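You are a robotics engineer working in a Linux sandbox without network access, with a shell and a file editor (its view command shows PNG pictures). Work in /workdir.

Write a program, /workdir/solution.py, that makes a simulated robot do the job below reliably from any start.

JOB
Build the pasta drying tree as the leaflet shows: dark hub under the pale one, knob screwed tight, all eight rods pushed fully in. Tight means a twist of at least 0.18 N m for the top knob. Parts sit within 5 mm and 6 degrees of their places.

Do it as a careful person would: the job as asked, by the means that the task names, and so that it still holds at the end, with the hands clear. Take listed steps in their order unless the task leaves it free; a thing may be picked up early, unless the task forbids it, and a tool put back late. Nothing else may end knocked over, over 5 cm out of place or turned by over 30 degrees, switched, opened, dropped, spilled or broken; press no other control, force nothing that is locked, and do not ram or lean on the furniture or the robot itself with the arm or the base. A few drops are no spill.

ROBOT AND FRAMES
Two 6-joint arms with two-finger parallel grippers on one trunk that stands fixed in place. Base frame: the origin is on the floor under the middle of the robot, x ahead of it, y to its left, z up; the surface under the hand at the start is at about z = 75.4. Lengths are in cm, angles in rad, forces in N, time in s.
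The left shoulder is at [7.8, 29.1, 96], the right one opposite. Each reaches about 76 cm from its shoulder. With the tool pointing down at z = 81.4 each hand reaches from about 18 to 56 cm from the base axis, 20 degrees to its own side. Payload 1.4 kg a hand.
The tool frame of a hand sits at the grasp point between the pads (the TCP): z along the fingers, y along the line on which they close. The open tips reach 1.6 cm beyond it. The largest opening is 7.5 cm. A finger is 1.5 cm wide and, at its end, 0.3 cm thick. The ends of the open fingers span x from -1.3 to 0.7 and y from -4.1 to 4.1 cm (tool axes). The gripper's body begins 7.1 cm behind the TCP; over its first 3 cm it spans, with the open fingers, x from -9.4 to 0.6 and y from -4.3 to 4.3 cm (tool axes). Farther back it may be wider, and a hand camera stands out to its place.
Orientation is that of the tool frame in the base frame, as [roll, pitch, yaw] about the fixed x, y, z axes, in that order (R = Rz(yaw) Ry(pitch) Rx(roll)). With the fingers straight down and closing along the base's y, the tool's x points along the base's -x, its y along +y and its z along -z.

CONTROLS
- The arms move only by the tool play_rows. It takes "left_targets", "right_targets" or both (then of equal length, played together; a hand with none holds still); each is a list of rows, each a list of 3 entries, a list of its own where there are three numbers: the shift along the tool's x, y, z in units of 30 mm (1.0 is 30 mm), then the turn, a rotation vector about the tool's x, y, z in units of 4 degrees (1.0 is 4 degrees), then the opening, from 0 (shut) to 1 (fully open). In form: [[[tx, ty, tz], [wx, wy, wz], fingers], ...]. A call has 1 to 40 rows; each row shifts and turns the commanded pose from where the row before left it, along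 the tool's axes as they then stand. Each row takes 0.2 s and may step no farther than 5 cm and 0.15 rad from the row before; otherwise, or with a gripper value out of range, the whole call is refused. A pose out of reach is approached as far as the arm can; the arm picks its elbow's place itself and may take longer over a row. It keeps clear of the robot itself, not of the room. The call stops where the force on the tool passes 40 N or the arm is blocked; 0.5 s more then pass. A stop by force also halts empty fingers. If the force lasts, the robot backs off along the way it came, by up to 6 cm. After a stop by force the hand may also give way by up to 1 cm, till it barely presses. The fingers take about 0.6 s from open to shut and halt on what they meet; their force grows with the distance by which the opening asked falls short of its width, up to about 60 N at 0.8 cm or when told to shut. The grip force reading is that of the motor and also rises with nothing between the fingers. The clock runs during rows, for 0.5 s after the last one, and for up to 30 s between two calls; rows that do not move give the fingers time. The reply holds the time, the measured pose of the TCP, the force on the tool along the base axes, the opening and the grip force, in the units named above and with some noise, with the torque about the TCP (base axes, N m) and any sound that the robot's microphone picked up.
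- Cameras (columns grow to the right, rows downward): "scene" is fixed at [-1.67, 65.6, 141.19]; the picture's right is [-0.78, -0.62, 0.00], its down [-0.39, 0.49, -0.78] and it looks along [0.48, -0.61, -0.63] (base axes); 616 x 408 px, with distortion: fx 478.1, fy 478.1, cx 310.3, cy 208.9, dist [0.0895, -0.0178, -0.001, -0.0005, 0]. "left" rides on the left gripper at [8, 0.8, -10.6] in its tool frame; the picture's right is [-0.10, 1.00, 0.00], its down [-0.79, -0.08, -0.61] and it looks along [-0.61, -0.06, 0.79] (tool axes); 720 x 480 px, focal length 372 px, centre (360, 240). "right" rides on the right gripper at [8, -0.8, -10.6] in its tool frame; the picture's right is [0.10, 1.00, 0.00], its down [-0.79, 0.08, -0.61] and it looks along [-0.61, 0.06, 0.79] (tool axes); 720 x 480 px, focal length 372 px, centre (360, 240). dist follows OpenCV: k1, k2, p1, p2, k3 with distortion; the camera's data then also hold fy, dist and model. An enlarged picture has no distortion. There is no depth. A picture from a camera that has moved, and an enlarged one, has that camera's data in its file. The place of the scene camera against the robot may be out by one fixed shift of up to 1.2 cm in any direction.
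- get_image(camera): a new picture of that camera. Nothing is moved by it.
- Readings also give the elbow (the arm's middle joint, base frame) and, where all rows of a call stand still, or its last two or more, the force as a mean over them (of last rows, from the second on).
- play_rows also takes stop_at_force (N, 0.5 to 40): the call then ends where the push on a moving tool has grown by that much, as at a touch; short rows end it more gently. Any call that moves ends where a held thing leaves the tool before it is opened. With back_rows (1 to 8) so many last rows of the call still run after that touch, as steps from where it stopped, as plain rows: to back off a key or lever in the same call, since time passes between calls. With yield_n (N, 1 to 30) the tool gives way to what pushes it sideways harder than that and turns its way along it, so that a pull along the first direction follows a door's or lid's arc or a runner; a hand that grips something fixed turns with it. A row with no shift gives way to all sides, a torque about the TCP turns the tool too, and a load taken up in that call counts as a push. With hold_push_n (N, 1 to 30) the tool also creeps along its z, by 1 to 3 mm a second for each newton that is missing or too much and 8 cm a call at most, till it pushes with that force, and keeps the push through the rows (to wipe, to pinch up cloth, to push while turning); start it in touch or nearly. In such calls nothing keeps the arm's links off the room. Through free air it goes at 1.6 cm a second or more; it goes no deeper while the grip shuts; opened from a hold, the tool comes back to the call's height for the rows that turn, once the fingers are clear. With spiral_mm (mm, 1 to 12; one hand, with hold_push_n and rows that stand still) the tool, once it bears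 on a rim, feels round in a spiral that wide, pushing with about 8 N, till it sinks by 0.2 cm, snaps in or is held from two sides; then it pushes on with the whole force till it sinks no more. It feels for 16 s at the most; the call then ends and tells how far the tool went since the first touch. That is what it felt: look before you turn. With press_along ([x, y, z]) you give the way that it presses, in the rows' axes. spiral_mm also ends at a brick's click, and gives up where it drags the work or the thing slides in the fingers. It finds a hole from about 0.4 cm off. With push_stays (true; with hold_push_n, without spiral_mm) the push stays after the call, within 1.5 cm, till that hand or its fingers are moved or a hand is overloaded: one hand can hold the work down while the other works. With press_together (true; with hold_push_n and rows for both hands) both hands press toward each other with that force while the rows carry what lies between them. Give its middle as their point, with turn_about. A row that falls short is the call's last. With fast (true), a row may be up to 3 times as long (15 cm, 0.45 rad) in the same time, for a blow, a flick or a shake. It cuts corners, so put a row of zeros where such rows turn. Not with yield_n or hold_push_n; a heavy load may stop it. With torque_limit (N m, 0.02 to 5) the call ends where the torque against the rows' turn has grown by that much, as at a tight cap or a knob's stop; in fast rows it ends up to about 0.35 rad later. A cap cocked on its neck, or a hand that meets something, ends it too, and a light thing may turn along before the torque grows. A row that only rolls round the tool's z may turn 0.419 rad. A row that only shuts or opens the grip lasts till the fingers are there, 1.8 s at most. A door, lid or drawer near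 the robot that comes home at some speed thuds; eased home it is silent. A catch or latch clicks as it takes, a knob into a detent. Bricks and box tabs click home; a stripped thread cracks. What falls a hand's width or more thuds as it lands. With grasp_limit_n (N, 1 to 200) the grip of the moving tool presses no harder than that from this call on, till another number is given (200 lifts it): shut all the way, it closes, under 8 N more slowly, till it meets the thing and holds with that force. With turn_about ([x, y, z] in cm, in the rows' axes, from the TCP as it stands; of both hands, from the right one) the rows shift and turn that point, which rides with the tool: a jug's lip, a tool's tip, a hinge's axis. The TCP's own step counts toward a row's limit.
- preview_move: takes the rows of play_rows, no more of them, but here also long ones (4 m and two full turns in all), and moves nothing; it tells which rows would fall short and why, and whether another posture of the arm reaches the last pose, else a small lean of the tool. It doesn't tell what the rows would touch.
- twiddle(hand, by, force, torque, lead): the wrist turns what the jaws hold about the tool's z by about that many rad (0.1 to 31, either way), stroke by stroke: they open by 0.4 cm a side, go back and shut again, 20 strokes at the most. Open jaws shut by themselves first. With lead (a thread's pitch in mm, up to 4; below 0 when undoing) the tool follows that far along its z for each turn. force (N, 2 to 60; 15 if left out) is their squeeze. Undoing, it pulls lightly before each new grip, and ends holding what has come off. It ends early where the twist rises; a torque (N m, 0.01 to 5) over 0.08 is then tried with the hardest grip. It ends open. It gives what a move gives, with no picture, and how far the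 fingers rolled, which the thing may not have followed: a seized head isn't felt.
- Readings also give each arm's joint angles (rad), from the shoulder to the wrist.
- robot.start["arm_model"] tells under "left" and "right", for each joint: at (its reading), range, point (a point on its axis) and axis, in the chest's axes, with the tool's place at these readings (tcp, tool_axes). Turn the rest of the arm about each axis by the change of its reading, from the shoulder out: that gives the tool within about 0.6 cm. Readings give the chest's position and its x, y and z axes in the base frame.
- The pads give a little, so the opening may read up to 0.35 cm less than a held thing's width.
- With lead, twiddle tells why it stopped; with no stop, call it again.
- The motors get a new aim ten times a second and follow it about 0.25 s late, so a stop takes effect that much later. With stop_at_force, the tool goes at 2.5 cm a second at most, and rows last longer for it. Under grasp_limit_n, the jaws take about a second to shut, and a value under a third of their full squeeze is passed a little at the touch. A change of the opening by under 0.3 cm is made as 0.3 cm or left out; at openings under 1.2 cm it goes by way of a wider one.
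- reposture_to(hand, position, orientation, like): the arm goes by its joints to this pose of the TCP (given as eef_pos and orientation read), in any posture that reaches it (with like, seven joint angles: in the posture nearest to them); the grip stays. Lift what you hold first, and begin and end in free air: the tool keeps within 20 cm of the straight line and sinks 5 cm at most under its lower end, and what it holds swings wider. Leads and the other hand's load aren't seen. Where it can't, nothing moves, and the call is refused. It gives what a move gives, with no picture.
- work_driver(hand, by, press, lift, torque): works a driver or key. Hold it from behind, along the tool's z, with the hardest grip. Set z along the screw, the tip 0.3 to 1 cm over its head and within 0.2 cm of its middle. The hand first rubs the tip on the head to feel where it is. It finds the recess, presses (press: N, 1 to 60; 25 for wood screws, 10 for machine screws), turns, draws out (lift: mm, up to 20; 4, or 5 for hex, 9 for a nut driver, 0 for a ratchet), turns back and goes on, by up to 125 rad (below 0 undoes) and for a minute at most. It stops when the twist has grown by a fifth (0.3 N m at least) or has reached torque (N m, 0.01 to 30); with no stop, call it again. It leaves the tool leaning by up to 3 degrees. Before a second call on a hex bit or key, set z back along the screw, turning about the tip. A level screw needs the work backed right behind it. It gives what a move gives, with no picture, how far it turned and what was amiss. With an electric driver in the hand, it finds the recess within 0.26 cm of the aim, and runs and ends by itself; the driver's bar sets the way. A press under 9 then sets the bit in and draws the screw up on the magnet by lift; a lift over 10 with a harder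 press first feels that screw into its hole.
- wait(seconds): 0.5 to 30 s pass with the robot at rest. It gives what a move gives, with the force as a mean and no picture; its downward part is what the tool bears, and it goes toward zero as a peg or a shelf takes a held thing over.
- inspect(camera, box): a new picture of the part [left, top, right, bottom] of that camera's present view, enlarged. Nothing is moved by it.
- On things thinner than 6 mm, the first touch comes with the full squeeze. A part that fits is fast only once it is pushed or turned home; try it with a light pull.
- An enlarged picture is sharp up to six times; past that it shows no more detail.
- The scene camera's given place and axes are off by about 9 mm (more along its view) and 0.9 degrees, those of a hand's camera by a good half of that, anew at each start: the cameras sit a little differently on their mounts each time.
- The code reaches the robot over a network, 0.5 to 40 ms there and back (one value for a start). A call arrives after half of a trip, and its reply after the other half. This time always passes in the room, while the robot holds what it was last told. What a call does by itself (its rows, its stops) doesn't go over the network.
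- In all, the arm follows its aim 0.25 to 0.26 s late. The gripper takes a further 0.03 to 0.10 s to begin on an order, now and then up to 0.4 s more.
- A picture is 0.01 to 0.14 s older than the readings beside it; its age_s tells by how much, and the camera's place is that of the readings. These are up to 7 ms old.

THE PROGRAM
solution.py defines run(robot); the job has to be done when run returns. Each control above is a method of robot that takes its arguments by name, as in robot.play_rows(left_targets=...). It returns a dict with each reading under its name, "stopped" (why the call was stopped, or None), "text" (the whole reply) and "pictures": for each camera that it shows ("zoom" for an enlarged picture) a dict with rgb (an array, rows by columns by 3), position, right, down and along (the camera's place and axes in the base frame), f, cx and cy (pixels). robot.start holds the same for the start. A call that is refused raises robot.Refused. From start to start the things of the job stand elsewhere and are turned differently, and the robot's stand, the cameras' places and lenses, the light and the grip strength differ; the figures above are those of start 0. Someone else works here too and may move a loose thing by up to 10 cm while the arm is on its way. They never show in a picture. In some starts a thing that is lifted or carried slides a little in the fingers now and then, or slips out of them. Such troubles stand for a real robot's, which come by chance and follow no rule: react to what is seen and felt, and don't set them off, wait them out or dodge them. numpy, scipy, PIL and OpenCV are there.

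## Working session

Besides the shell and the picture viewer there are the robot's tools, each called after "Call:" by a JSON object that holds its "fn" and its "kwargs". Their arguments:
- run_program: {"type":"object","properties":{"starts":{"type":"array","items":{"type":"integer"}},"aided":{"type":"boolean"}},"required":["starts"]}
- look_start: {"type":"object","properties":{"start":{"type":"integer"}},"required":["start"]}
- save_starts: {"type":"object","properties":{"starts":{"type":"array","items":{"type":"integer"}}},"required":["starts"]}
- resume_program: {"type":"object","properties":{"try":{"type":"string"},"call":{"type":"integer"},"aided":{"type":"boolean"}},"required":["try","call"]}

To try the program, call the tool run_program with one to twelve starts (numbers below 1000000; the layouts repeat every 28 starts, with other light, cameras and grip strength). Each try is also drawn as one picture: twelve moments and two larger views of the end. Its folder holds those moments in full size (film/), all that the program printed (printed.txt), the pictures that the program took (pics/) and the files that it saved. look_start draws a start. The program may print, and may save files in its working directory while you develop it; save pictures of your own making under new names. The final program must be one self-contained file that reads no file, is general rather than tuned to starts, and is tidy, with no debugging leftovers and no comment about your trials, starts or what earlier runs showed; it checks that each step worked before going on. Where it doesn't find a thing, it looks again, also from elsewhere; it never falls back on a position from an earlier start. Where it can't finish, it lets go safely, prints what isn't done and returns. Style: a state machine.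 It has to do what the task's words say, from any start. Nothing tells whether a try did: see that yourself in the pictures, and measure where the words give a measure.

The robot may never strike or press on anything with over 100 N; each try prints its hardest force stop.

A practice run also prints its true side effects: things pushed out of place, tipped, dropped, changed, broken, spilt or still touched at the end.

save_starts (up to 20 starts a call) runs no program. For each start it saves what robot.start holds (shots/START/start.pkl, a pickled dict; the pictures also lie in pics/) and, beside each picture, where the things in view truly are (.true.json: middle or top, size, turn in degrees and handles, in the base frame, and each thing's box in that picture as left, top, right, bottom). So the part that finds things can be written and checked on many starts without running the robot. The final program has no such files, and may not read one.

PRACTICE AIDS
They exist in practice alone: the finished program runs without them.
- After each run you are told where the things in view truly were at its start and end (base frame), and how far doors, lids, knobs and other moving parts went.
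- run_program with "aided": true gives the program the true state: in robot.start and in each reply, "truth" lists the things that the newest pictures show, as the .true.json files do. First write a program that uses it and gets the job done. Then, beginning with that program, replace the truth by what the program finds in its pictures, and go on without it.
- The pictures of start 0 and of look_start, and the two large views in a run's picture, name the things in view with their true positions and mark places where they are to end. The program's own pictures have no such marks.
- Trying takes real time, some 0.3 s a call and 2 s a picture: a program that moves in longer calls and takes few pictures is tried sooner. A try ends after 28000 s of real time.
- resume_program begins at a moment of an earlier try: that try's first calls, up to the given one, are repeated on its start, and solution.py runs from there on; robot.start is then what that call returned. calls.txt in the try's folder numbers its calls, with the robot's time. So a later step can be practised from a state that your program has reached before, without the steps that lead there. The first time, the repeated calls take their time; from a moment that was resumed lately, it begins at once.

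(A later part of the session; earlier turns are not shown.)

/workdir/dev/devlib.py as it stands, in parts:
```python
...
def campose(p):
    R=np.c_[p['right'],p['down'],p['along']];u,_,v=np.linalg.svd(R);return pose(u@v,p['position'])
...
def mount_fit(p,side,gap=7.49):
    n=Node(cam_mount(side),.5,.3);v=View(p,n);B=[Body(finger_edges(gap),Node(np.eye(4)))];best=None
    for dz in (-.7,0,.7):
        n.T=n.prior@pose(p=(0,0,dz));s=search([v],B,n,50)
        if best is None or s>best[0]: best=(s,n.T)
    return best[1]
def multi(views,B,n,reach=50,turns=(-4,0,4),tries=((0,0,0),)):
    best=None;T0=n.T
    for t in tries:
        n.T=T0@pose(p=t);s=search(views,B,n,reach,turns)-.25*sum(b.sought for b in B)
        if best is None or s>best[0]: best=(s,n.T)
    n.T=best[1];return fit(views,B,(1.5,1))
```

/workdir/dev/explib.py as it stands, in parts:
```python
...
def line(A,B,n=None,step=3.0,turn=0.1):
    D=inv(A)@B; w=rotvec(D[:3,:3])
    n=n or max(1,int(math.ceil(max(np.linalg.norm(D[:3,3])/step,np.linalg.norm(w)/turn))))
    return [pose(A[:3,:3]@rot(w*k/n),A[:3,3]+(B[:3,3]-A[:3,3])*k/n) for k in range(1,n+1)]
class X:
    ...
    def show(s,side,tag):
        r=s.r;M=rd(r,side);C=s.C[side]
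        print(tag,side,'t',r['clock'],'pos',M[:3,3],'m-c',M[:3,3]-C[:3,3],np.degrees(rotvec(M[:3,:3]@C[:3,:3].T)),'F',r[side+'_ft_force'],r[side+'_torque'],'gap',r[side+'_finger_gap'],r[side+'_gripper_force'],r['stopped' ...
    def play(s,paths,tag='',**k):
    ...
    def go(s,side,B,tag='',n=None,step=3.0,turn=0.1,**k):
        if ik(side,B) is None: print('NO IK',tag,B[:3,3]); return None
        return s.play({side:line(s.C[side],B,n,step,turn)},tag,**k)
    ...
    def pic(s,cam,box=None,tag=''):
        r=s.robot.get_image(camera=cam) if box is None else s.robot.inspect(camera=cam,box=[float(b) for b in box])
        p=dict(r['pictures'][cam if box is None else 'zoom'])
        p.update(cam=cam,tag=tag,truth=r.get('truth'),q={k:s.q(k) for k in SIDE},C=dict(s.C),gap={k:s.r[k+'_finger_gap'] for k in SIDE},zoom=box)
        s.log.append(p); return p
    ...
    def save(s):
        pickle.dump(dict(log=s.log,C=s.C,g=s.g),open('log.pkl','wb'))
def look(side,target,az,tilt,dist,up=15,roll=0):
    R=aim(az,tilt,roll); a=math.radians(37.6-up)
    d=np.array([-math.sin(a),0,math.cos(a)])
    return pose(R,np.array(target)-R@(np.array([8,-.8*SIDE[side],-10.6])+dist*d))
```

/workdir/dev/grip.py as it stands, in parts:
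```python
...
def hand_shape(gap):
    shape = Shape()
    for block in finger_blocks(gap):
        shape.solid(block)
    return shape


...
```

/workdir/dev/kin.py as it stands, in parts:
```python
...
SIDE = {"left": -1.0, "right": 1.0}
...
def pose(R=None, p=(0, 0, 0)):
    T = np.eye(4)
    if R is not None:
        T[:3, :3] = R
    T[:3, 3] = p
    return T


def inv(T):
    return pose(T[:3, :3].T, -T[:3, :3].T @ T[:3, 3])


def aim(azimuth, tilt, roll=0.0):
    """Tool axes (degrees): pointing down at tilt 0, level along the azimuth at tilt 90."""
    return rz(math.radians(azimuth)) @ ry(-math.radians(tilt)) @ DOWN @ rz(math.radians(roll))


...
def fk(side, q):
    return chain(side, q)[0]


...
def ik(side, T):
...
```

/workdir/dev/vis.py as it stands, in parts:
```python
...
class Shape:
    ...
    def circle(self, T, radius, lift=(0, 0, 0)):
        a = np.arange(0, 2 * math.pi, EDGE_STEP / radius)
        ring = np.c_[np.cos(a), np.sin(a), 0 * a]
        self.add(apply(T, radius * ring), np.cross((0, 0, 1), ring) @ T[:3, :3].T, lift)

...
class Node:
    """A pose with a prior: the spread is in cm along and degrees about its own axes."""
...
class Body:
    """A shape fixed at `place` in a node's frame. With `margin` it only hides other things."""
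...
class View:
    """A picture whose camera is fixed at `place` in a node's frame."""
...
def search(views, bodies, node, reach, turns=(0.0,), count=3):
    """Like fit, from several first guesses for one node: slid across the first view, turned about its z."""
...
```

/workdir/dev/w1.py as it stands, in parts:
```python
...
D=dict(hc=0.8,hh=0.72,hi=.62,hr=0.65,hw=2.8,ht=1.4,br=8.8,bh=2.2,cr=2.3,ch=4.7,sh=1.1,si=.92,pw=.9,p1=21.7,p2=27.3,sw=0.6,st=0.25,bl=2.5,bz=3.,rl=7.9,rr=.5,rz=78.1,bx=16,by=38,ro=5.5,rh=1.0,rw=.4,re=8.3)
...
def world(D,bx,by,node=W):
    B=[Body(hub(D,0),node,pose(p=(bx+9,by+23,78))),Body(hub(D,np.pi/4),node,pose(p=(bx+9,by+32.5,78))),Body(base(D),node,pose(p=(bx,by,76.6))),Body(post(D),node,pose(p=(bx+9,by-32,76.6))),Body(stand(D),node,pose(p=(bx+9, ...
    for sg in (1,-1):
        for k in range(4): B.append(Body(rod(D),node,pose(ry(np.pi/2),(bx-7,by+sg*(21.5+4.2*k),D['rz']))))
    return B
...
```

```bash
cd /workdir; cat > dev/e3.py <<'E'
def run(robot):
    x=X(robot)
    b=[t for t in robot.start['truth'] if t['name']=='square post'][0]['centre'];bx,by=b[0]-9,b[1]+32
    try:
        x.pic('left',tag='start');x.pic('right',tag='start')
        x.play({'left':line(x.C['left'],pose(aim(0,30),[28,28,100])),'right':line(x.C['right'],pose(aim(0,30),[28,-28,100]))})
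        for side in ['left','right']:
            s=SIDE[side];az=math.degrees(math.atan2(by+30*s,bx-6))
            T=look(side,[bx,by,80],az,25 if side=='left' else 10,23,roll=0 if side=='left' else 35)
            x.go(side,T);x.pic(side,tag='a')
            q0=ik(side,T)
            def tri(k,per): return abs(((k/per-.25)%1)-.5)*4-1
            for k in range(1,41):
                dq=np.radians([2.0*tri(k,20),1.5*tri(k,15),1.5*tri(k,24),2.5*tri(k,17),2.5*tri(k,13),3*tri(k,19)])
                x.go(side,fk(side,q0+dq));x.pic(side,tag='t')
            x.go(side,pose(aim(0,30),[28,-28*s,100]))
    finally: x.save()
E
sed -i "s/if not l.startswith(('left_','right_','chest','clock'))/if not l.startswith(('left_','right_','chest','clock','left joints','right joints'))/" dev/explib.py
cat dev/kin.py dev/explib.py dev/e3.py > solution.py
```

```text
(no output)
```

Call:
{"fn": "run_program", "kwargs": {"starts": [18,22,19], "aided": true}}

```text
start 18: the program ran to its end; ended at 73 s after 169 calls; force stops 0; side effects: none; picture: runs/007_start18/film.png
truly, at the start (base frame, cm): square post middle [52.0, -29.0, 90.8], turned -90.0 degrees; dark hub middle [52.0, 26.0, 78.0], turned -90.0 degrees; drying rod middle [36.0, 24.5, 78.1], turned 0.0 degrees; drying rod middle [36.0, 28.7, 78.1], turned 0.0 degrees; drying rod middle [36.0, 32.9, 78.1], turned 0.0 degrees; drying rod middle [36.0, 37.1, 78.1], turned 0.0 degrees; pale hub middle [52.0, 35.5, 78.0], turned -90.0 degrees; drying rod middle [36.0, -18.5, 78.1], turned 0.0 degrees; drying rod middle [36.0, -22.7, 78.1], turned 0.0 degrees; drying rod middle [36.0, -26.9, 78.1], turned 0.0 degrees; drying rod middle [36.0, -31.1, 78.1], turned 0.0 degrees; top knob middle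 [49.4, -22.2, 78.2], turned -14.0 degrees; marble base middle [43.0, 3.0, 78.9], turned -90.0 degrees; blue work board middle [42.0, 3.0, 77.5], turned -90.0 degrees
truly, at the end (base frame, cm): square post middle [52.0, -29.0, 90.8], turned -90.0 degrees; dark hub middle [52.0, 26.0, 78.0], turned -90.0 degrees; drying rod middle [36.0, 24.5, 78.1], turned 0.0 degrees; drying rod middle [36.0, 28.7, 78.1], turned 0.0 degrees; drying rod middle [36.0, 32.9, 78.1], turned 0.0 degrees; drying rod middle [36.0, 37.1, 78.1], turned 0.0 degrees; pale hub middle [52.0, 35.5, 78.0], turned -90.0 degrees; drying rod middle [36.0, -18.5, 78.1], turned 0.0 degrees; drying rod middle [36.0, -22.7, 78.1], turned 0.0 degrees; drying rod middle [36.0, -26.9, 78.1], turned 0.0 degrees; drying rod middle [36.0, -31.1, 78.1], turned 0.0 degrees; top knob middle [49.4, -22.2, 78.2], turned -14.0 degrees; marble base middle [43.0, 3.0, 78.9], turned -90.0 degrees; blue work board middle [42.0, 3.0, 77.5], turned -90.0 degrees
.07  0.25] F [-1.5, -0.8, 0.2] [-0.06, 0.0, -0.01] gap 7.5 0.0  
 right t 58.3 pos [39.15  3.65 90.66] m-c [-0.06 -0.1  -0.34] [-0.48  0.52 -0.16] F [-5.7, -5.3, -2.1] [0.03, 0.01, 0.09] gap 7.5 0.1  
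 right t 59.1 pos [39.24  3.9  90.98] m-c [-0.03  0.   -0.18] [ 0.07  0.32 -0.27] F [10.2, 8.8, 2.3] [-0.05, 0.08, 0.03] gap 7.5 0.0  
 right t 59.8 pos [39.61  3.67 91.19] m-c [-0.19  0.09 -0.14] [ 0.04  0.52 -0.1 ] F [4.3, 4.3, 1.2] [0.01, 0.04, -0.04] gap 7.5 0.1  
 right t 60.6 pos [40.06  3.44 90.99] m-c [-0.23  0.22 -0.04] [0.17 0.46 0.03] F [-7.6, -7.0, -3.5] [0.04, 0.02, -0.08] gap 7.5 0.1  
 right t 61.3 pos [40.57  3.05 90.86] m-c [-0.19  0.21  0.28] [ 0.53  0.08 -0.11] F [-7.3, -5.5, -2.0] [0.02, -0.01, -0.03] gap 7.5 0.0  
 right t 62.1 pos [41.04  2.72 90.44] m-c [-0.19  0.27  0.31] [ 0.4   0.03 -0.05] F [8.7, 6.4, 3.1] [-0.01, 0.12, 0.04] gap 7.5 0.1  
 right t 62.8 pos [41.29  2.37 90.02] m-c [-0.08  0.14  0.32] [ 0.26 -0.27  0.02] F [-8.1, -6.0, -1.3] [0.02, -0.04, -0.02] gap 7.5 0.1  
 right t 63.6 pos [41.31  2.08 89.76] m-c [0.   0.1  0.25] [ 0.17 -0.57  0.06] F [-1.8, -0.3, -0.3] [-0.01, -0.03, -0.07] gap 7.5 0.0  
 right t 64.3 pos [41.25  1.82 89.56] m-c [0.01 0.09 0.23] [ 0.3  -0.61  0.15] F [-2.4, -2.0, 0.3] [-0.03, -0.03, -0.05] gap 7.5 0.0  
 right t 65.0 pos [41.18  1.48 89.2 ] m-c [ 0.   -0.01  0.05] [-0.17 -0.16 -0.29] F [-4.9, -3.3, -1.0] [0.0, -0.04, -0.05] gap 7.5 0.0  
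 right t 65.8 pos [41.15  1.37 89.23] m-c [0.03 0.04 0.09] [ 0.07 -0.37  0.16] F [-1.5, -0.4, 0.1] [-0.01, -0.04, -0.03] gap 7.5 0.1  
 right t 66.5 pos [41.11  1.21 89.36] m-c [-0.   -0.03 -0.25] [-0.26 -0.13  0.32] F [8.1, 5.7, 1.5] [-0.02, -0.01, 0.04] gap 7.5 0.1  
 right t 67.3 pos [40.8   1.34 89.76] m-c [ 0.06 -0.22 -0.3 ] [-0.45 -0.2  -0.06] F [9.4, 6.8, 1.4] [-0.09, -0.06, 0.04] gap 7.5 0.0  
 right t 68.0 pos [40.65  1.4  90.21] m-c [ 0.08 -0.21 -0.24] [-0.2   0.46 -0.15] F [-2.8, -3.2, -1.1] [0.01, -0.03, 0.0] gap 7.5 0.0  
 right t 68.8 pos [40.43  1.51 90.4 ] m-c [ 0.03 -0.15 -0.44] [-0.23  0.46  0.3 ] F [6.5, 3.3, -0.1] [0.04, 0.04, 0.02] gap 7.5 0.1  
 right t 69.5 pos [40.53  1.73 90.85] m-c [ 0.01 -0.21 -0.38] [-0.43  0.5   0.09] F [-8.1, -6.5, -3.1] [0.07, 0.0, 0.07] gap 7.5 0.2  
 right t 70.4 pos [40.76  2.21 91.45] m-c [ 0.03 -0.1  -0.19] [-0.31  0.47  0.02] F [8.6, 7.1, 1.1] [0.0, 0.06, 0.07] gap 7.5 0.2  
 right t 73.3 pos [ 28.22 -27.9  100.2 ] m-c [0.22 0.1  0.2 ] [-0.08 -0.19 -0.08] F [2.0, 2.4, 2.5] [-0.01, -0.09, -0.08] gap 7.5 0.1

start 22: the program ran to its end; ended at 77 s after 169 calls; force stops 0; side effects: none; picture: runs/007_start22/film.png
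truly, at the start (base frame, cm): square post middle [52.0, -34.0, 90.8], turned -90.0 degrees; dark hub middle [52.0, 21.0, 78.0], turned -90.0 degrees; drying rod middle [36.0, 19.5, 78.1], turned 0.0 degrees; drying rod middle [36.0, 23.7, 78.1], turned 0.0 degrees; drying rod middle [36.0, 27.9, 78.1], turned 0.0 degrees; drying rod middle [36.0, 32.1, 78.1], turned 0.0 degrees; pale hub middle [52.0, 30.5, 78.0], turned -90.0 degrees; drying rod middle [36.0, -23.5, 78.1], turned 0.0 degrees; drying rod middle [36.0, -27.7, 78.1], turned 0.0 degrees; drying rod middle [36.0, -31.9, 78.1], turned 0.0 degrees; drying rod middle [36.0, -36.1, 78.1], turned 0.0 degrees; top knob middle [56.6, -29.4, 78.2], turned 6.0 degrees; marble base middle [43.0, -2.0, 78.9], turned -90.0 degrees; blue work board middle [42.0, -2.0, 77.5], turned -90.0 degrees
truly, at the end (base frame, cm): square post middle [52.0, -34.0, 90.8], turned -90.0 degrees; dark hub middle [52.0, 21.0, 78.0], turned -90.0 degrees; drying rod middle [36.0, 19.5, 78.1], turned 0.0 degrees; drying rod middle [36.0, 23.7, 78.1], turned 0.0 degrees; drying rod middle [36.0, 27.9, 78.1], turned 0.0 degrees; drying rod middle [36.0, 32.1, 78.1], turned 0.0 degrees; pale hub middle [52.0, 30.5, 78.0], turned -90.0 degrees; drying rod middle [36.0, -23.5, 78.1], turned 0.0 degrees; drying rod middle [36.0, -27.7, 78.1], turned 0.0 degrees; drying rod middle [36.0, -31.9, 78.1], turned 0.0 degrees; drying rod middle [36.0, -36.1, 78.1], turned 0.0 degrees; top knob middle [56.6, -29.4, 78.2], turned 6.0 degrees; marble base middle [43.0, -2.0, 78.9], turned -90.0 degrees; blue work board middle [42.0, -2.0, 77.5], turned -90.0 degrees
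7 -0.45] [-0.7   0.47  0.23] F [0.5, -0.6, -1.5] [-0.04, 0.01, 0.03] gap 7.5 0.0  
 right t 61.7 pos [39.31 -1.04 90.72] m-c [-0.02 -0.03 -0.24] [-0.04  0.57 -0.09] F [3.7, 3.5, 0.8] [-0.06, 0.06, 0.0] gap 7.5 0.1  
 right t 62.5 pos [39.38 -0.91 90.89] m-c [-0.03 -0.01 -0.22] [-0.19  0.37 -0.23] F [4.1, 2.6, 0.2] [0.03, 0.07, -0.06] gap 7.5 0.0  
 right t 63.3 pos [39.67 -1.1  90.96] m-c [-0.22  0.15 -0.3 ] [0.02 0.8  0.2 ] F [4.6, 3.5, 1.7] [0.0, 0.11, 0.0] gap 7.5 0.1  
 right t 64.1 pos [40.17 -1.37 90.79] m-c [-0.16  0.27 -0.18] [0.33 0.51 0.08] F [2.0, 2.3, 1.7] [0.0, 0.07, -0.02] gap 7.5 0.2  
 right t 64.9 pos [40.57 -1.76 90.65] m-c [-0.17  0.29  0.12] [ 0.31  0.14 -0.12] F [-7.4, -5.1, -1.7] [0.09, 0.06, -0.03] gap 7.5 0.1  
 right t 65.7 pos [41.08 -2.16 90.47] m-c [-0.07  0.3   0.37] [ 0.7  -0.11 -0.2 ] F [0.7, 1.3, 1.7] [-0.01, 0.09, 0.0] gap 7.5 0.0  
 right t 66.5 pos [41.16 -2.45 90.01] m-c [-0.09  0.24  0.3 ] [ 0.41 -0.28 -0.09] F [-7.1, -4.7, -0.9] [0.02, -0.01, -0.06] gap 7.5 0.2  
 right t 67.3 pos [41.24 -2.72 89.86] m-c [0.08 0.18 0.32] [ 0.3  -0.64 -0.17] F [0.4, 0.2, 0.8] [-0.07, 0.01, -0.05] gap 7.5 0.1  
 right t 68.1 pos [41.   -2.94 89.46] m-c [-0.08  0.18  0.09] [-0.16 -0.37 -0.11] F [1.8, 1.4, 0.5] [-0.03, -0.02, -0.03] gap 7.5 0.1  
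 right t 68.9 pos [41.08 -3.17 89.35] m-c [0.09 0.16 0.13] [ 0.05 -0.41 -0.06] F [-2.5, -0.7, -0.3] [-0.01, -0.05, -0.04] gap 7.5 0.1  
 right t 69.7 pos [40.99 -3.38 89.38] m-c [0.07 0.07 0.16] [ 0.04 -0.44  0.19] F [4.4, 3.7, 0.4] [-0.04, -0.01, -0.02] gap 7.5 0.1  
 right t 70.5 pos [40.93 -3.54 89.6 ] m-c [ 0.03 -0.02 -0.06] [-0.39  0.    0.34] F [1.9, 2.1, -0.5] [-0.01, -0.07, 0.01] gap 7.5 0.0  
 right t 71.2 pos [40.73 -3.28 89.92] m-c [ 0.16 -0.1  -0.17] [-0.41 -0.16  0.15] F [8.0, 5.3, 1.3] [-0.07, 0.03, 0.06] gap 7.5 0.0  
 right t 72.0 pos [40.41 -3.21 90.12] m-c [-0.03 -0.08 -0.34] [-0.17  0.7  -0.06] F [-2.3, -1.2, -1.0] [0.03, -0.03, 0.04] gap 7.5 0.2  
 right t 73.0 pos [40.41 -3.17 90.54] m-c [ 0.11 -0.09 -0.29] [-0.02  0.48 -0.28] F [8.3, 6.2, 0.2] [-0.07, 0.04, -0.01] gap 7.5 0.1  
 right t 73.8 pos [40.4  -2.8  90.98] m-c [-0.06  0.01 -0.22] [0.01 0.54 0.4 ] F [4.1, 2.6, -0.4] [0.02, 0.03, 0.01] gap 7.5 0.0  
 right t 74.6 pos [40.56 -2.59 91.34] m-c [-0.16 -0.11 -0.24] [-0.16  0.84  0.01] F [-4.2, -3.3, -2.3] [0.03, 0.01, -0.01] gap 7.5 0.0  
 right t 77.2 pos [ 28.08 -27.91  99.99] m-c [ 0.08  0.09 -0.01] [ 0.08 -0.31 -0.05] F [1.6, 2.3, 3.3] [-0.06, 0.0, -0.03] gap 7.5 0.1

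start 19: the program ran to its end; ended at 72 s after 169 calls; force stops 0; side effects: none; picture: runs/007_start19/film.png
truly, at the start (base frame, cm): square post middle [52.0, -34.0, 90.8], turned -90.0 degrees; dark hub middle [52.0, 21.0, 78.0], turned -90.0 degrees; drying rod middle [36.0, 19.5, 78.1], turned 0.0 degrees; drying rod middle [36.0, 23.7, 78.1], turned 0.0 degrees; drying rod middle [36.0, 27.9, 78.1], turned 0.0 degrees; drying rod middle [36.0, 32.1, 78.1], turned 0.0 degrees; pale hub middle [52.0, 30.5, 78.0], turned -90.0 degrees; drying rod middle [36.0, -23.5, 78.1], turned 0.0 degrees; drying rod middle [36.0, -27.7, 78.1], turned 0.0 degrees; drying rod middle [36.0, -31.9, 78.1], turned 0.0 degrees; drying rod middle [36.0, -36.1, 78.1], turned 0.0 degrees; top knob middle [56.0, -27.3, 78.2], turned 47.0 degrees; marble base middle [43.0, -2.0, 78.9], turned -90.0 degrees; blue work board middle [42.0, -2.0, 77.5], turned -90.0 degrees
truly, at the end (base frame, cm): square post middle [52.0, -34.0, 90.8], turned -90.0 degrees; dark hub middle [52.0, 21.0, 78.0], turned -90.0 degrees; drying rod middle [36.0, 19.5, 78.1], turned 0.0 degrees; drying rod middle [36.0, 23.7, 78.1], turned 0.0 degrees; drying rod middle [36.0, 27.9, 78.1], turned 0.0 degrees; drying rod middle [36.0, 32.1, 78.1], turned 0.0 degrees; pale hub middle [52.0, 30.5, 78.0], turned -90.0 degrees; drying rod middle [36.0, -23.5, 78.1], turned 0.0 degrees; drying rod middle [36.0, -27.7, 78.1], turned 0.0 degrees; drying rod middle [36.0, -31.9, 78.1], turned 0.0 degrees; drying rod middle [36.0, -36.1, 78.1], turned 0.0 degrees; top knob middle [56.0, -27.3, 78.2], turned 47.0 degrees; marble base middle [43.0, -2.0, 78.9], turned -90.0 degrees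; blue work board middle [42.0, -2.0, 77.5], turned -90.0 degrees
] F [7.4, 3.4, 0.7] [-0.05, 0.01, 0.05] gap 7.49 0.1  
 right t 57.4 pos [39.2  -1.13 90.63] m-c [-0.13 -0.12 -0.33] [-0.34  0.96  0.28] F [0.5, -0.4, -1.2] [-0.05, -0.03, 0.03] gap 7.49 0.2  
 right t 58.1 pos [39.26 -0.92 90.84] m-c [-0.15 -0.02 -0.27] [-0.26  0.88 -0.23] F [0.2, -0.5, 0.0] [0.02, 0.05, 0.01] gap 7.49 0.1  
 right t 58.9 pos [39.73 -1.17 91.06] m-c [-0.16  0.08 -0.2 ] [-0.09  0.79 -0.04] F [4.3, 3.3, -0.2] [0.0, 0.06, 0.0] gap 7.49 0.1  
 right t 59.6 pos [40.14 -1.49 90.99] m-c [-0.19  0.15  0.02] [-0.07  0.5   0.01] F [6.3, 4.1, 1.0] [0.05, 0.04, 0.02] gap 7.49 0.1  
 right t 60.3 pos [40.6  -1.83 90.7 ] m-c [-0.14  0.22  0.17] [ 0.53  0.27 -0.08] F [0.3, 1.6, 1.4] [0.01, 0.05, -0.02] gap 7.49 0.1  
 right t 61.0 pos [41.   -2.28 90.41] m-c [-0.15  0.18  0.31] [ 0.52  0.   -0.  ] F [1.9, 2.2, 2.2] [0.0, 0.1, -0.05] gap 7.49 0.1  
 right t 61.8 pos [41.08 -2.46 90.01] m-c [-0.17  0.23  0.3 ] [ 0.3  -0.29  0.17] F [-6.3, -3.6, -1.0] [0.02, -0.02, 0.01] gap 7.49 0.0  
 right t 62.5 pos [41.07 -2.72 89.62] m-c [-0.09  0.18  0.08] [-0.12 -0.2   0.16] F [-0.5, -0.3, -1.6] [0.0, -0.08, -0.07] gap 7.49 0.1  
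 right t 63.3 pos [41.05 -2.93 89.55] m-c [-0.03  0.19  0.18] [-0.1  -0.48 -0.28] F [-1.0, -1.1, 0.1] [-0.06, -0.03, -0.06] gap 7.49 0.2  
 right t 64.1 pos [41.   -3.18 89.41] m-c [0.01 0.15 0.19] [ 0.07 -0.59  0.06] F [-8.4, -5.2, -1.8] [0.0, -0.09, -0.04] gap 7.49 0.0  
 right t 64.8 pos [40.86 -3.33 89.29] m-c [-0.06  0.12  0.07] [-0.09 -0.21  0.23] F [-3.9, -1.2, -1.8] [0.0, -0.06, 0.0] gap 7.49 0.0  
 right t 65.6 pos [40.82 -3.41 89.42] m-c [-0.08  0.11 -0.24] [-0.28 -0.11  0.41] F [5.6, 4.0, 0.9] [-0.02, 0.01, -0.03] gap 7.49 0.0  
 right t 66.3 pos [40.61 -3.22 89.73] m-c [ 0.04 -0.04 -0.36] [-0.47 -0.16  0.14] F [0.5, 0.1, -0.7] [0.0, -0.03, 0.03] gap 7.49 0.1  
 right t 67.1 pos [40.39 -3.19 90.13] m-c [-0.05 -0.06 -0.33] [-0.16  0.47 -0.  ] F [8.9, 3.7, 0.5] [0.0, 0.11, 0.05] gap 7.49 0.1  
 right t 67.9 pos [40.21 -3.15 90.37] m-c [-0.09 -0.07 -0.46] [-0.31  0.47 -0.09] F [-6.4, -6.5, -3.0] [0.05, -0.02, 0.07] gap 7.49 0.0  
 right t 68.6 pos [40.32 -2.86 90.87] m-c [-0.14 -0.05 -0.33] [-0.06  0.94  0.39] F [-6.0, -4.8, -1.9] [0.09, -0.05, 0.1] gap 7.49 0.1  
 right t 69.3 pos [40.66 -2.54 91.31] m-c [-0.06 -0.06 -0.27] [-0.05  0.55  0.14] F [8.6, 5.4, 1.6] [0.08, 0.04, -0.01] gap 7.49 0.2  
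 right t 71.9 pos [ 28.17 -27.85 100.13] m-c [0.17 0.15 0.13] [-0.03 -0.48  0.02] F [0.0, 1.9, -0.5] [0.03, -0.11, -0.06] gap 7.49 0.0
```

```bash
cd /workdir; ls -l --time-style=full-iso runs/007_start*/log.pkl; python3 -c "import matplotlib; print(matplotlib.__version__)"; cat > /tmp/t.py <<'E'
import sys;sys.path.insert(0,'/workdir/dev')
from w1 import *
D.update(pickle.load(open('/tmp/w1.pkl','rb'))[0]);D.update(hh=.76,p1=21.5,p2=27.0)
out={}
for st,(bx,by) in {18:(43,3),22:(43,-2),19:(43,-2)}.items():
  L=pickle.load(open(f'/workdir/runs/007_start{st}/log.pkl','rb'))['log']
  M={'left':mount_fit(L[0],'left'),'right':mount_fit(L[1],'right')}
  for side in SIDE:
    E=None;o=[]
    for p in L[2:]:
        if p['cam']!=side: continue
        T=campose(p)@inv(inv(fk(side,p['q'][side]))@campose(p));n=Node(T if E is None else T@E,1.0,4);v=View(p,n,M[side])
        B=world(D,bx,by)+[Body(hand_shape(7.5),n,margin=.15)]
        s=multi([v],B,n) if E is None else search([v],B,n,24,count=2)
        E=inv(T)@n.T;qt=ik(side,n.T)
        o.append(np.r_[p['q'][side],qt,ik(side,p['C'][side]),s/sum(b.sought for b in B)])
    out[st,side]=np.array(o);print(st,side,out[st,side][:,-1].min())
pickle.dump(out,open('/tmp/bl.pkl','wb'))
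E
python3 /tmp/t.py; cat > /tmp/p.py <<'E'
import pickle,numpy as np,cv2
out=pickle.load(open('/tmp/bl.pkl','rb'));im=np.full((6*230,6*300,3),255,np.uint8)
for r,(k,o) in enumerate(out.items()):
    o=np.degrees(o)
    for j in range(6):
        x=o[:,j]-o[:,j].mean();e=o[:,6+j]-o[:,j];m=np.median(e)
        P=np.c_[j*300+150+x*45,r*230+115-(e-m)*80].astype(int)
        for y in (-1,-.5,0,.5,1): cv2.line(im,(j*300+10,int(r*230+115-y*80)),(j*300+290,int(r*230+115-y*80)),(220,220,220))
        cv2.polylines(im,[P],False,(200,100,0),1,cv2.LINE_AA)
        for p in P: cv2.circle(im,tuple(p.tolist()),2,(0,0,200),-1)
        cv2.putText(im,f'{k} j{j+1} {m:.2f}',(j*300+5,r*230+15),0,.45,(0,0,0))
cv2.imwrite('/tmp/a.png',im)
E
python3 /tmp/p.py
```

```text
-rw-r--r-- 1 agent agent 87319536 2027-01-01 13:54:56.563817957 +0000 runs/007_start18/log.pkl
-rw-r--r-- 1 agent agent 87335339 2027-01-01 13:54:54.971817890 +0000 runs/007_start19/log.pkl
-rw-r--r-- 1 agent agent 87335339 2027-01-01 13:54:58.419818036 +0000 runs/007_start22/log.pkl
18 left 0.8583112359046936
18 right 0.8629533052444458
22 left 0.863060474395752
22 right 0.8595194220542908
19 left 0.858398973941803
19 right 0.8707499504089355Traceback (most recent call last):
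  File "<string>", line 1, in <module>
    import matplotlib; print(matplotlib.__version__)
    ^^^^^^^^^^^^^^^^^
ModuleNotFoundError: No module named 'matplotlib'
```

View /tmp/a.png

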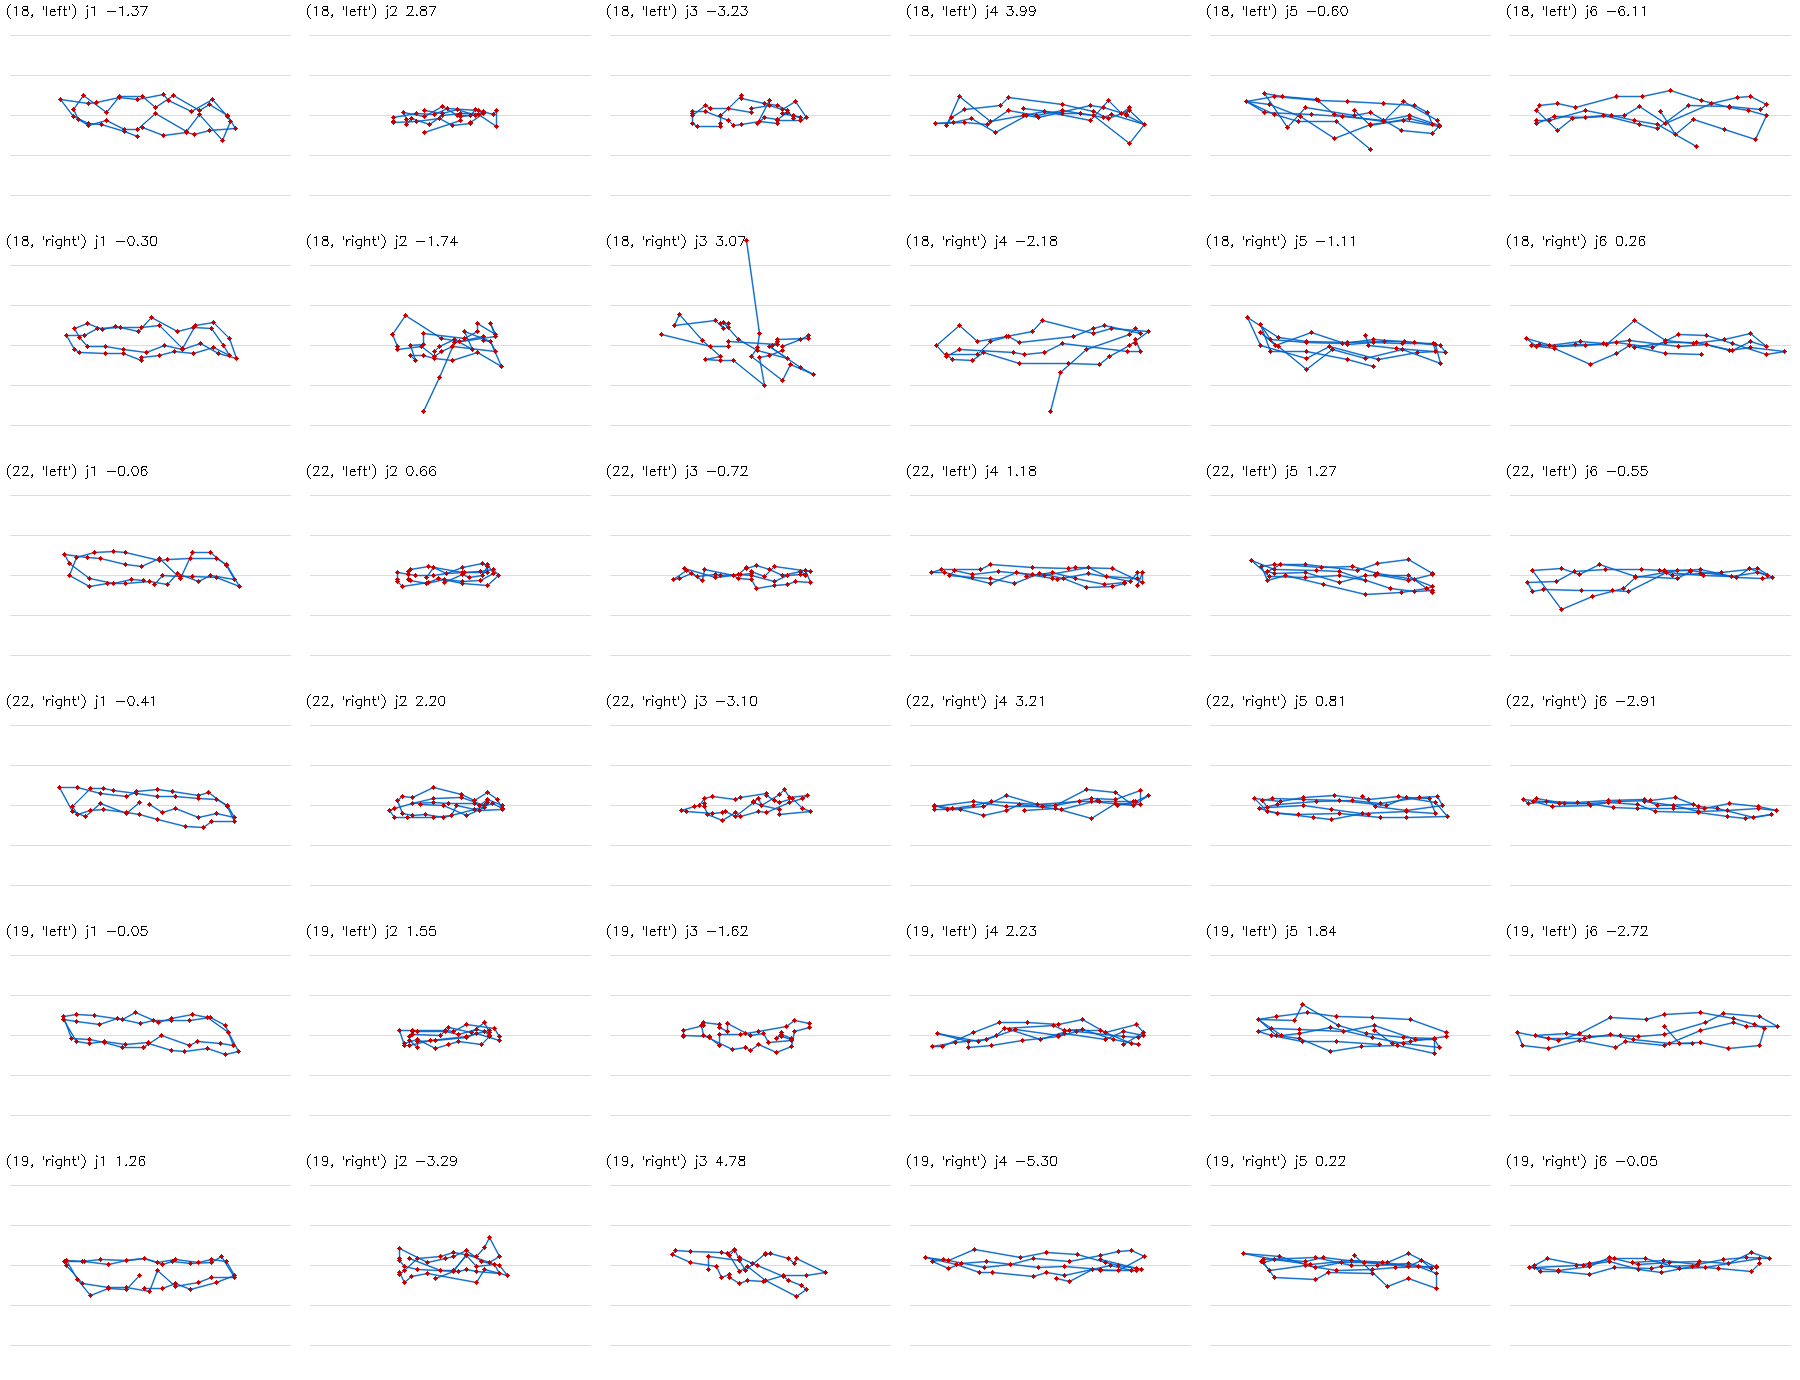

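```bash
cd /workdir
rm -f runs/007_start*/pics/*.png; cat > /tmp/p.py <<'E'
import pickle,numpy as np
np.set_printoptions(precision=2,suppress=True,linewidth=200)
out=pickle.load(open('/tmp/bl.pkl','rb'))
for k,o in out.items():
    o=np.degrees(o);q=o[:,:6];c=o[:,12:18];dq=np.diff(q,axis=0);lag=(c-q)[1:]
    up=[lag[dq[:,j]>.15,j] for j in range(6)];dn=[lag[dq[:,j]<-.15,j] for j in range(6)]
    print(k,'band',np.array([(u.mean()-d.mean())/2 for u,d in zip(up,dn)]),'bias',np.array([(u.mean()+d.mean())/2 for u,d in zip(up,dn)]),'sd',np.array([(u.std()+d.std())/2 for u,d in zip(up,dn)]))
print(np.c_[c-c[0],q-c[0]][:22][:,[0,6,1,7,2,8,3,9,4,10]])
E
python3 /tmp/p.py; df -h /workdir | tail -1
```

```text
(18, 'left') band [0.15 0.37 0.1  0.31 0.25 0.22] bias [ 0.06 -0.03 -0.19  0.14  0.05  0.01] sd [0.09 0.14 0.18 0.22 0.16 0.14]
(18, 'right') band [ 0.16  0.32 -0.06  0.2   0.24  0.17] bias [ 0.    0.04 -0.01  0.01 -0.04  0.06] sd [0.07 0.27 0.27 0.26 0.13 0.16]
(22, 'left') band [0.12 0.34 0.14 0.26 0.34 0.19] bias [-0.04 -0.1   0.03 -0.06  0.14  0.06] sd [0.09 0.13 0.19 0.16 0.15 0.14]
(22, 'right') band [0.16 0.33 0.01 0.09 0.24 0.21] bias [-0.06 -0.09  0.09 -0.08 -0.01 -0.11] sd [0.09 0.11 0.14 0.17 0.14 0.12]
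(19, 'left') band [0.09 0.4  0.14 0.27 0.23 0.19] bias [-0.05 -0.08  0.04 -0.07  0.07  0.  ] sd [0.08 0.14 0.2  0.22 0.16 0.14]
(19, 'right') band [0.17 0.34 0.12 0.19 0.29 0.23] bias [-0.08 -0.14  0.22 -0.17  0.01  0.02] sd [0.08 0.2  0.22 0.24 0.17 0.12]
[[ 0.   -0.06  0.   -0.09  0.   -0.34  0.    0.54  0.    0.09]
 [ 0.4   0.34  0.4   0.31  0.25 -0.46  0.59  0.82  0.77  0.83]
 [ 0.8   0.63  0.8   0.6   0.5  -0.23  1.18  1.34  1.54  1.29]
 [ 1.2   0.97  1.2   1.11  0.75 -0.06  1.76  1.91  2.31  1.92]
 [ 1.6   1.55  1.4   1.34  1.    0.34  2.35  2.49  1.92  1.92]
 [ 2.    1.95  1.    1.11  1.25  1.03  2.06  2.2   1.15  1.52]
 [ 1.6   1.78  0.6   1.    1.5   1.26  1.47  1.91  0.38  0.72]
 [ 1.2   1.43  0.2   0.83  1.25  1.15  0.88  1.51 -0.38 -0.2 ]
 [ 0.8   1.15 -0.2   0.31  1.    0.86  0.29  0.82 -1.15 -0.77]
 [ 0.4   0.63 -0.6   0.03  0.75  0.75 -0.29  0.02 -1.92 -1.57]
 [ 0.    0.23 -1.   -0.49  0.5   0.17 -0.88 -0.49 -2.31 -2.37]
 [-0.4  -0.06 -1.4  -0.78  0.25  0.06 -1.47 -1.07 -1.54 -1.69]
 [-0.8  -0.46 -1.2  -0.89  0.   -0.23 -2.06 -1.98 -0.77 -1.  ]
 [-1.2  -1.03 -0.8  -0.89 -0.25 -0.23 -2.35 -2.21  0.   -0.6 ]
 [-1.6  -1.43 -0.4  -0.78 -0.5  -0.34 -1.76 -1.87  0.77  0.32]
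 [-2.   -1.83 -0.   -0.6  -0.75 -0.51 -1.18 -1.58  1.54  1.29]
 [-1.6  -1.78  0.4  -0.26 -1.   -0.63 -0.59 -1.01  2.31  1.58]
 [-1.2  -1.43  0.8   0.83 -1.25 -1.32 -0.    0.14  1.92  1.81]
 [-0.8  -0.86  1.2   1.   -1.5  -1.66  0.59  0.71  1.15  1.29]
 [-0.4  -0.46  1.4   1.52 -1.25 -1.72  1.18  1.51  0.38  0.6 ]
 [ 0.    0.06  1.    1.34 -1.   -1.32  1.76  1.51 -0.38  0.03]
 [ 0.4   0.23  0.6   0.94 -0.75 -0.74  2.35  2.31 -1.15 -0.77]]
/dev/vda        252G  1.8G   80G   3% /
```

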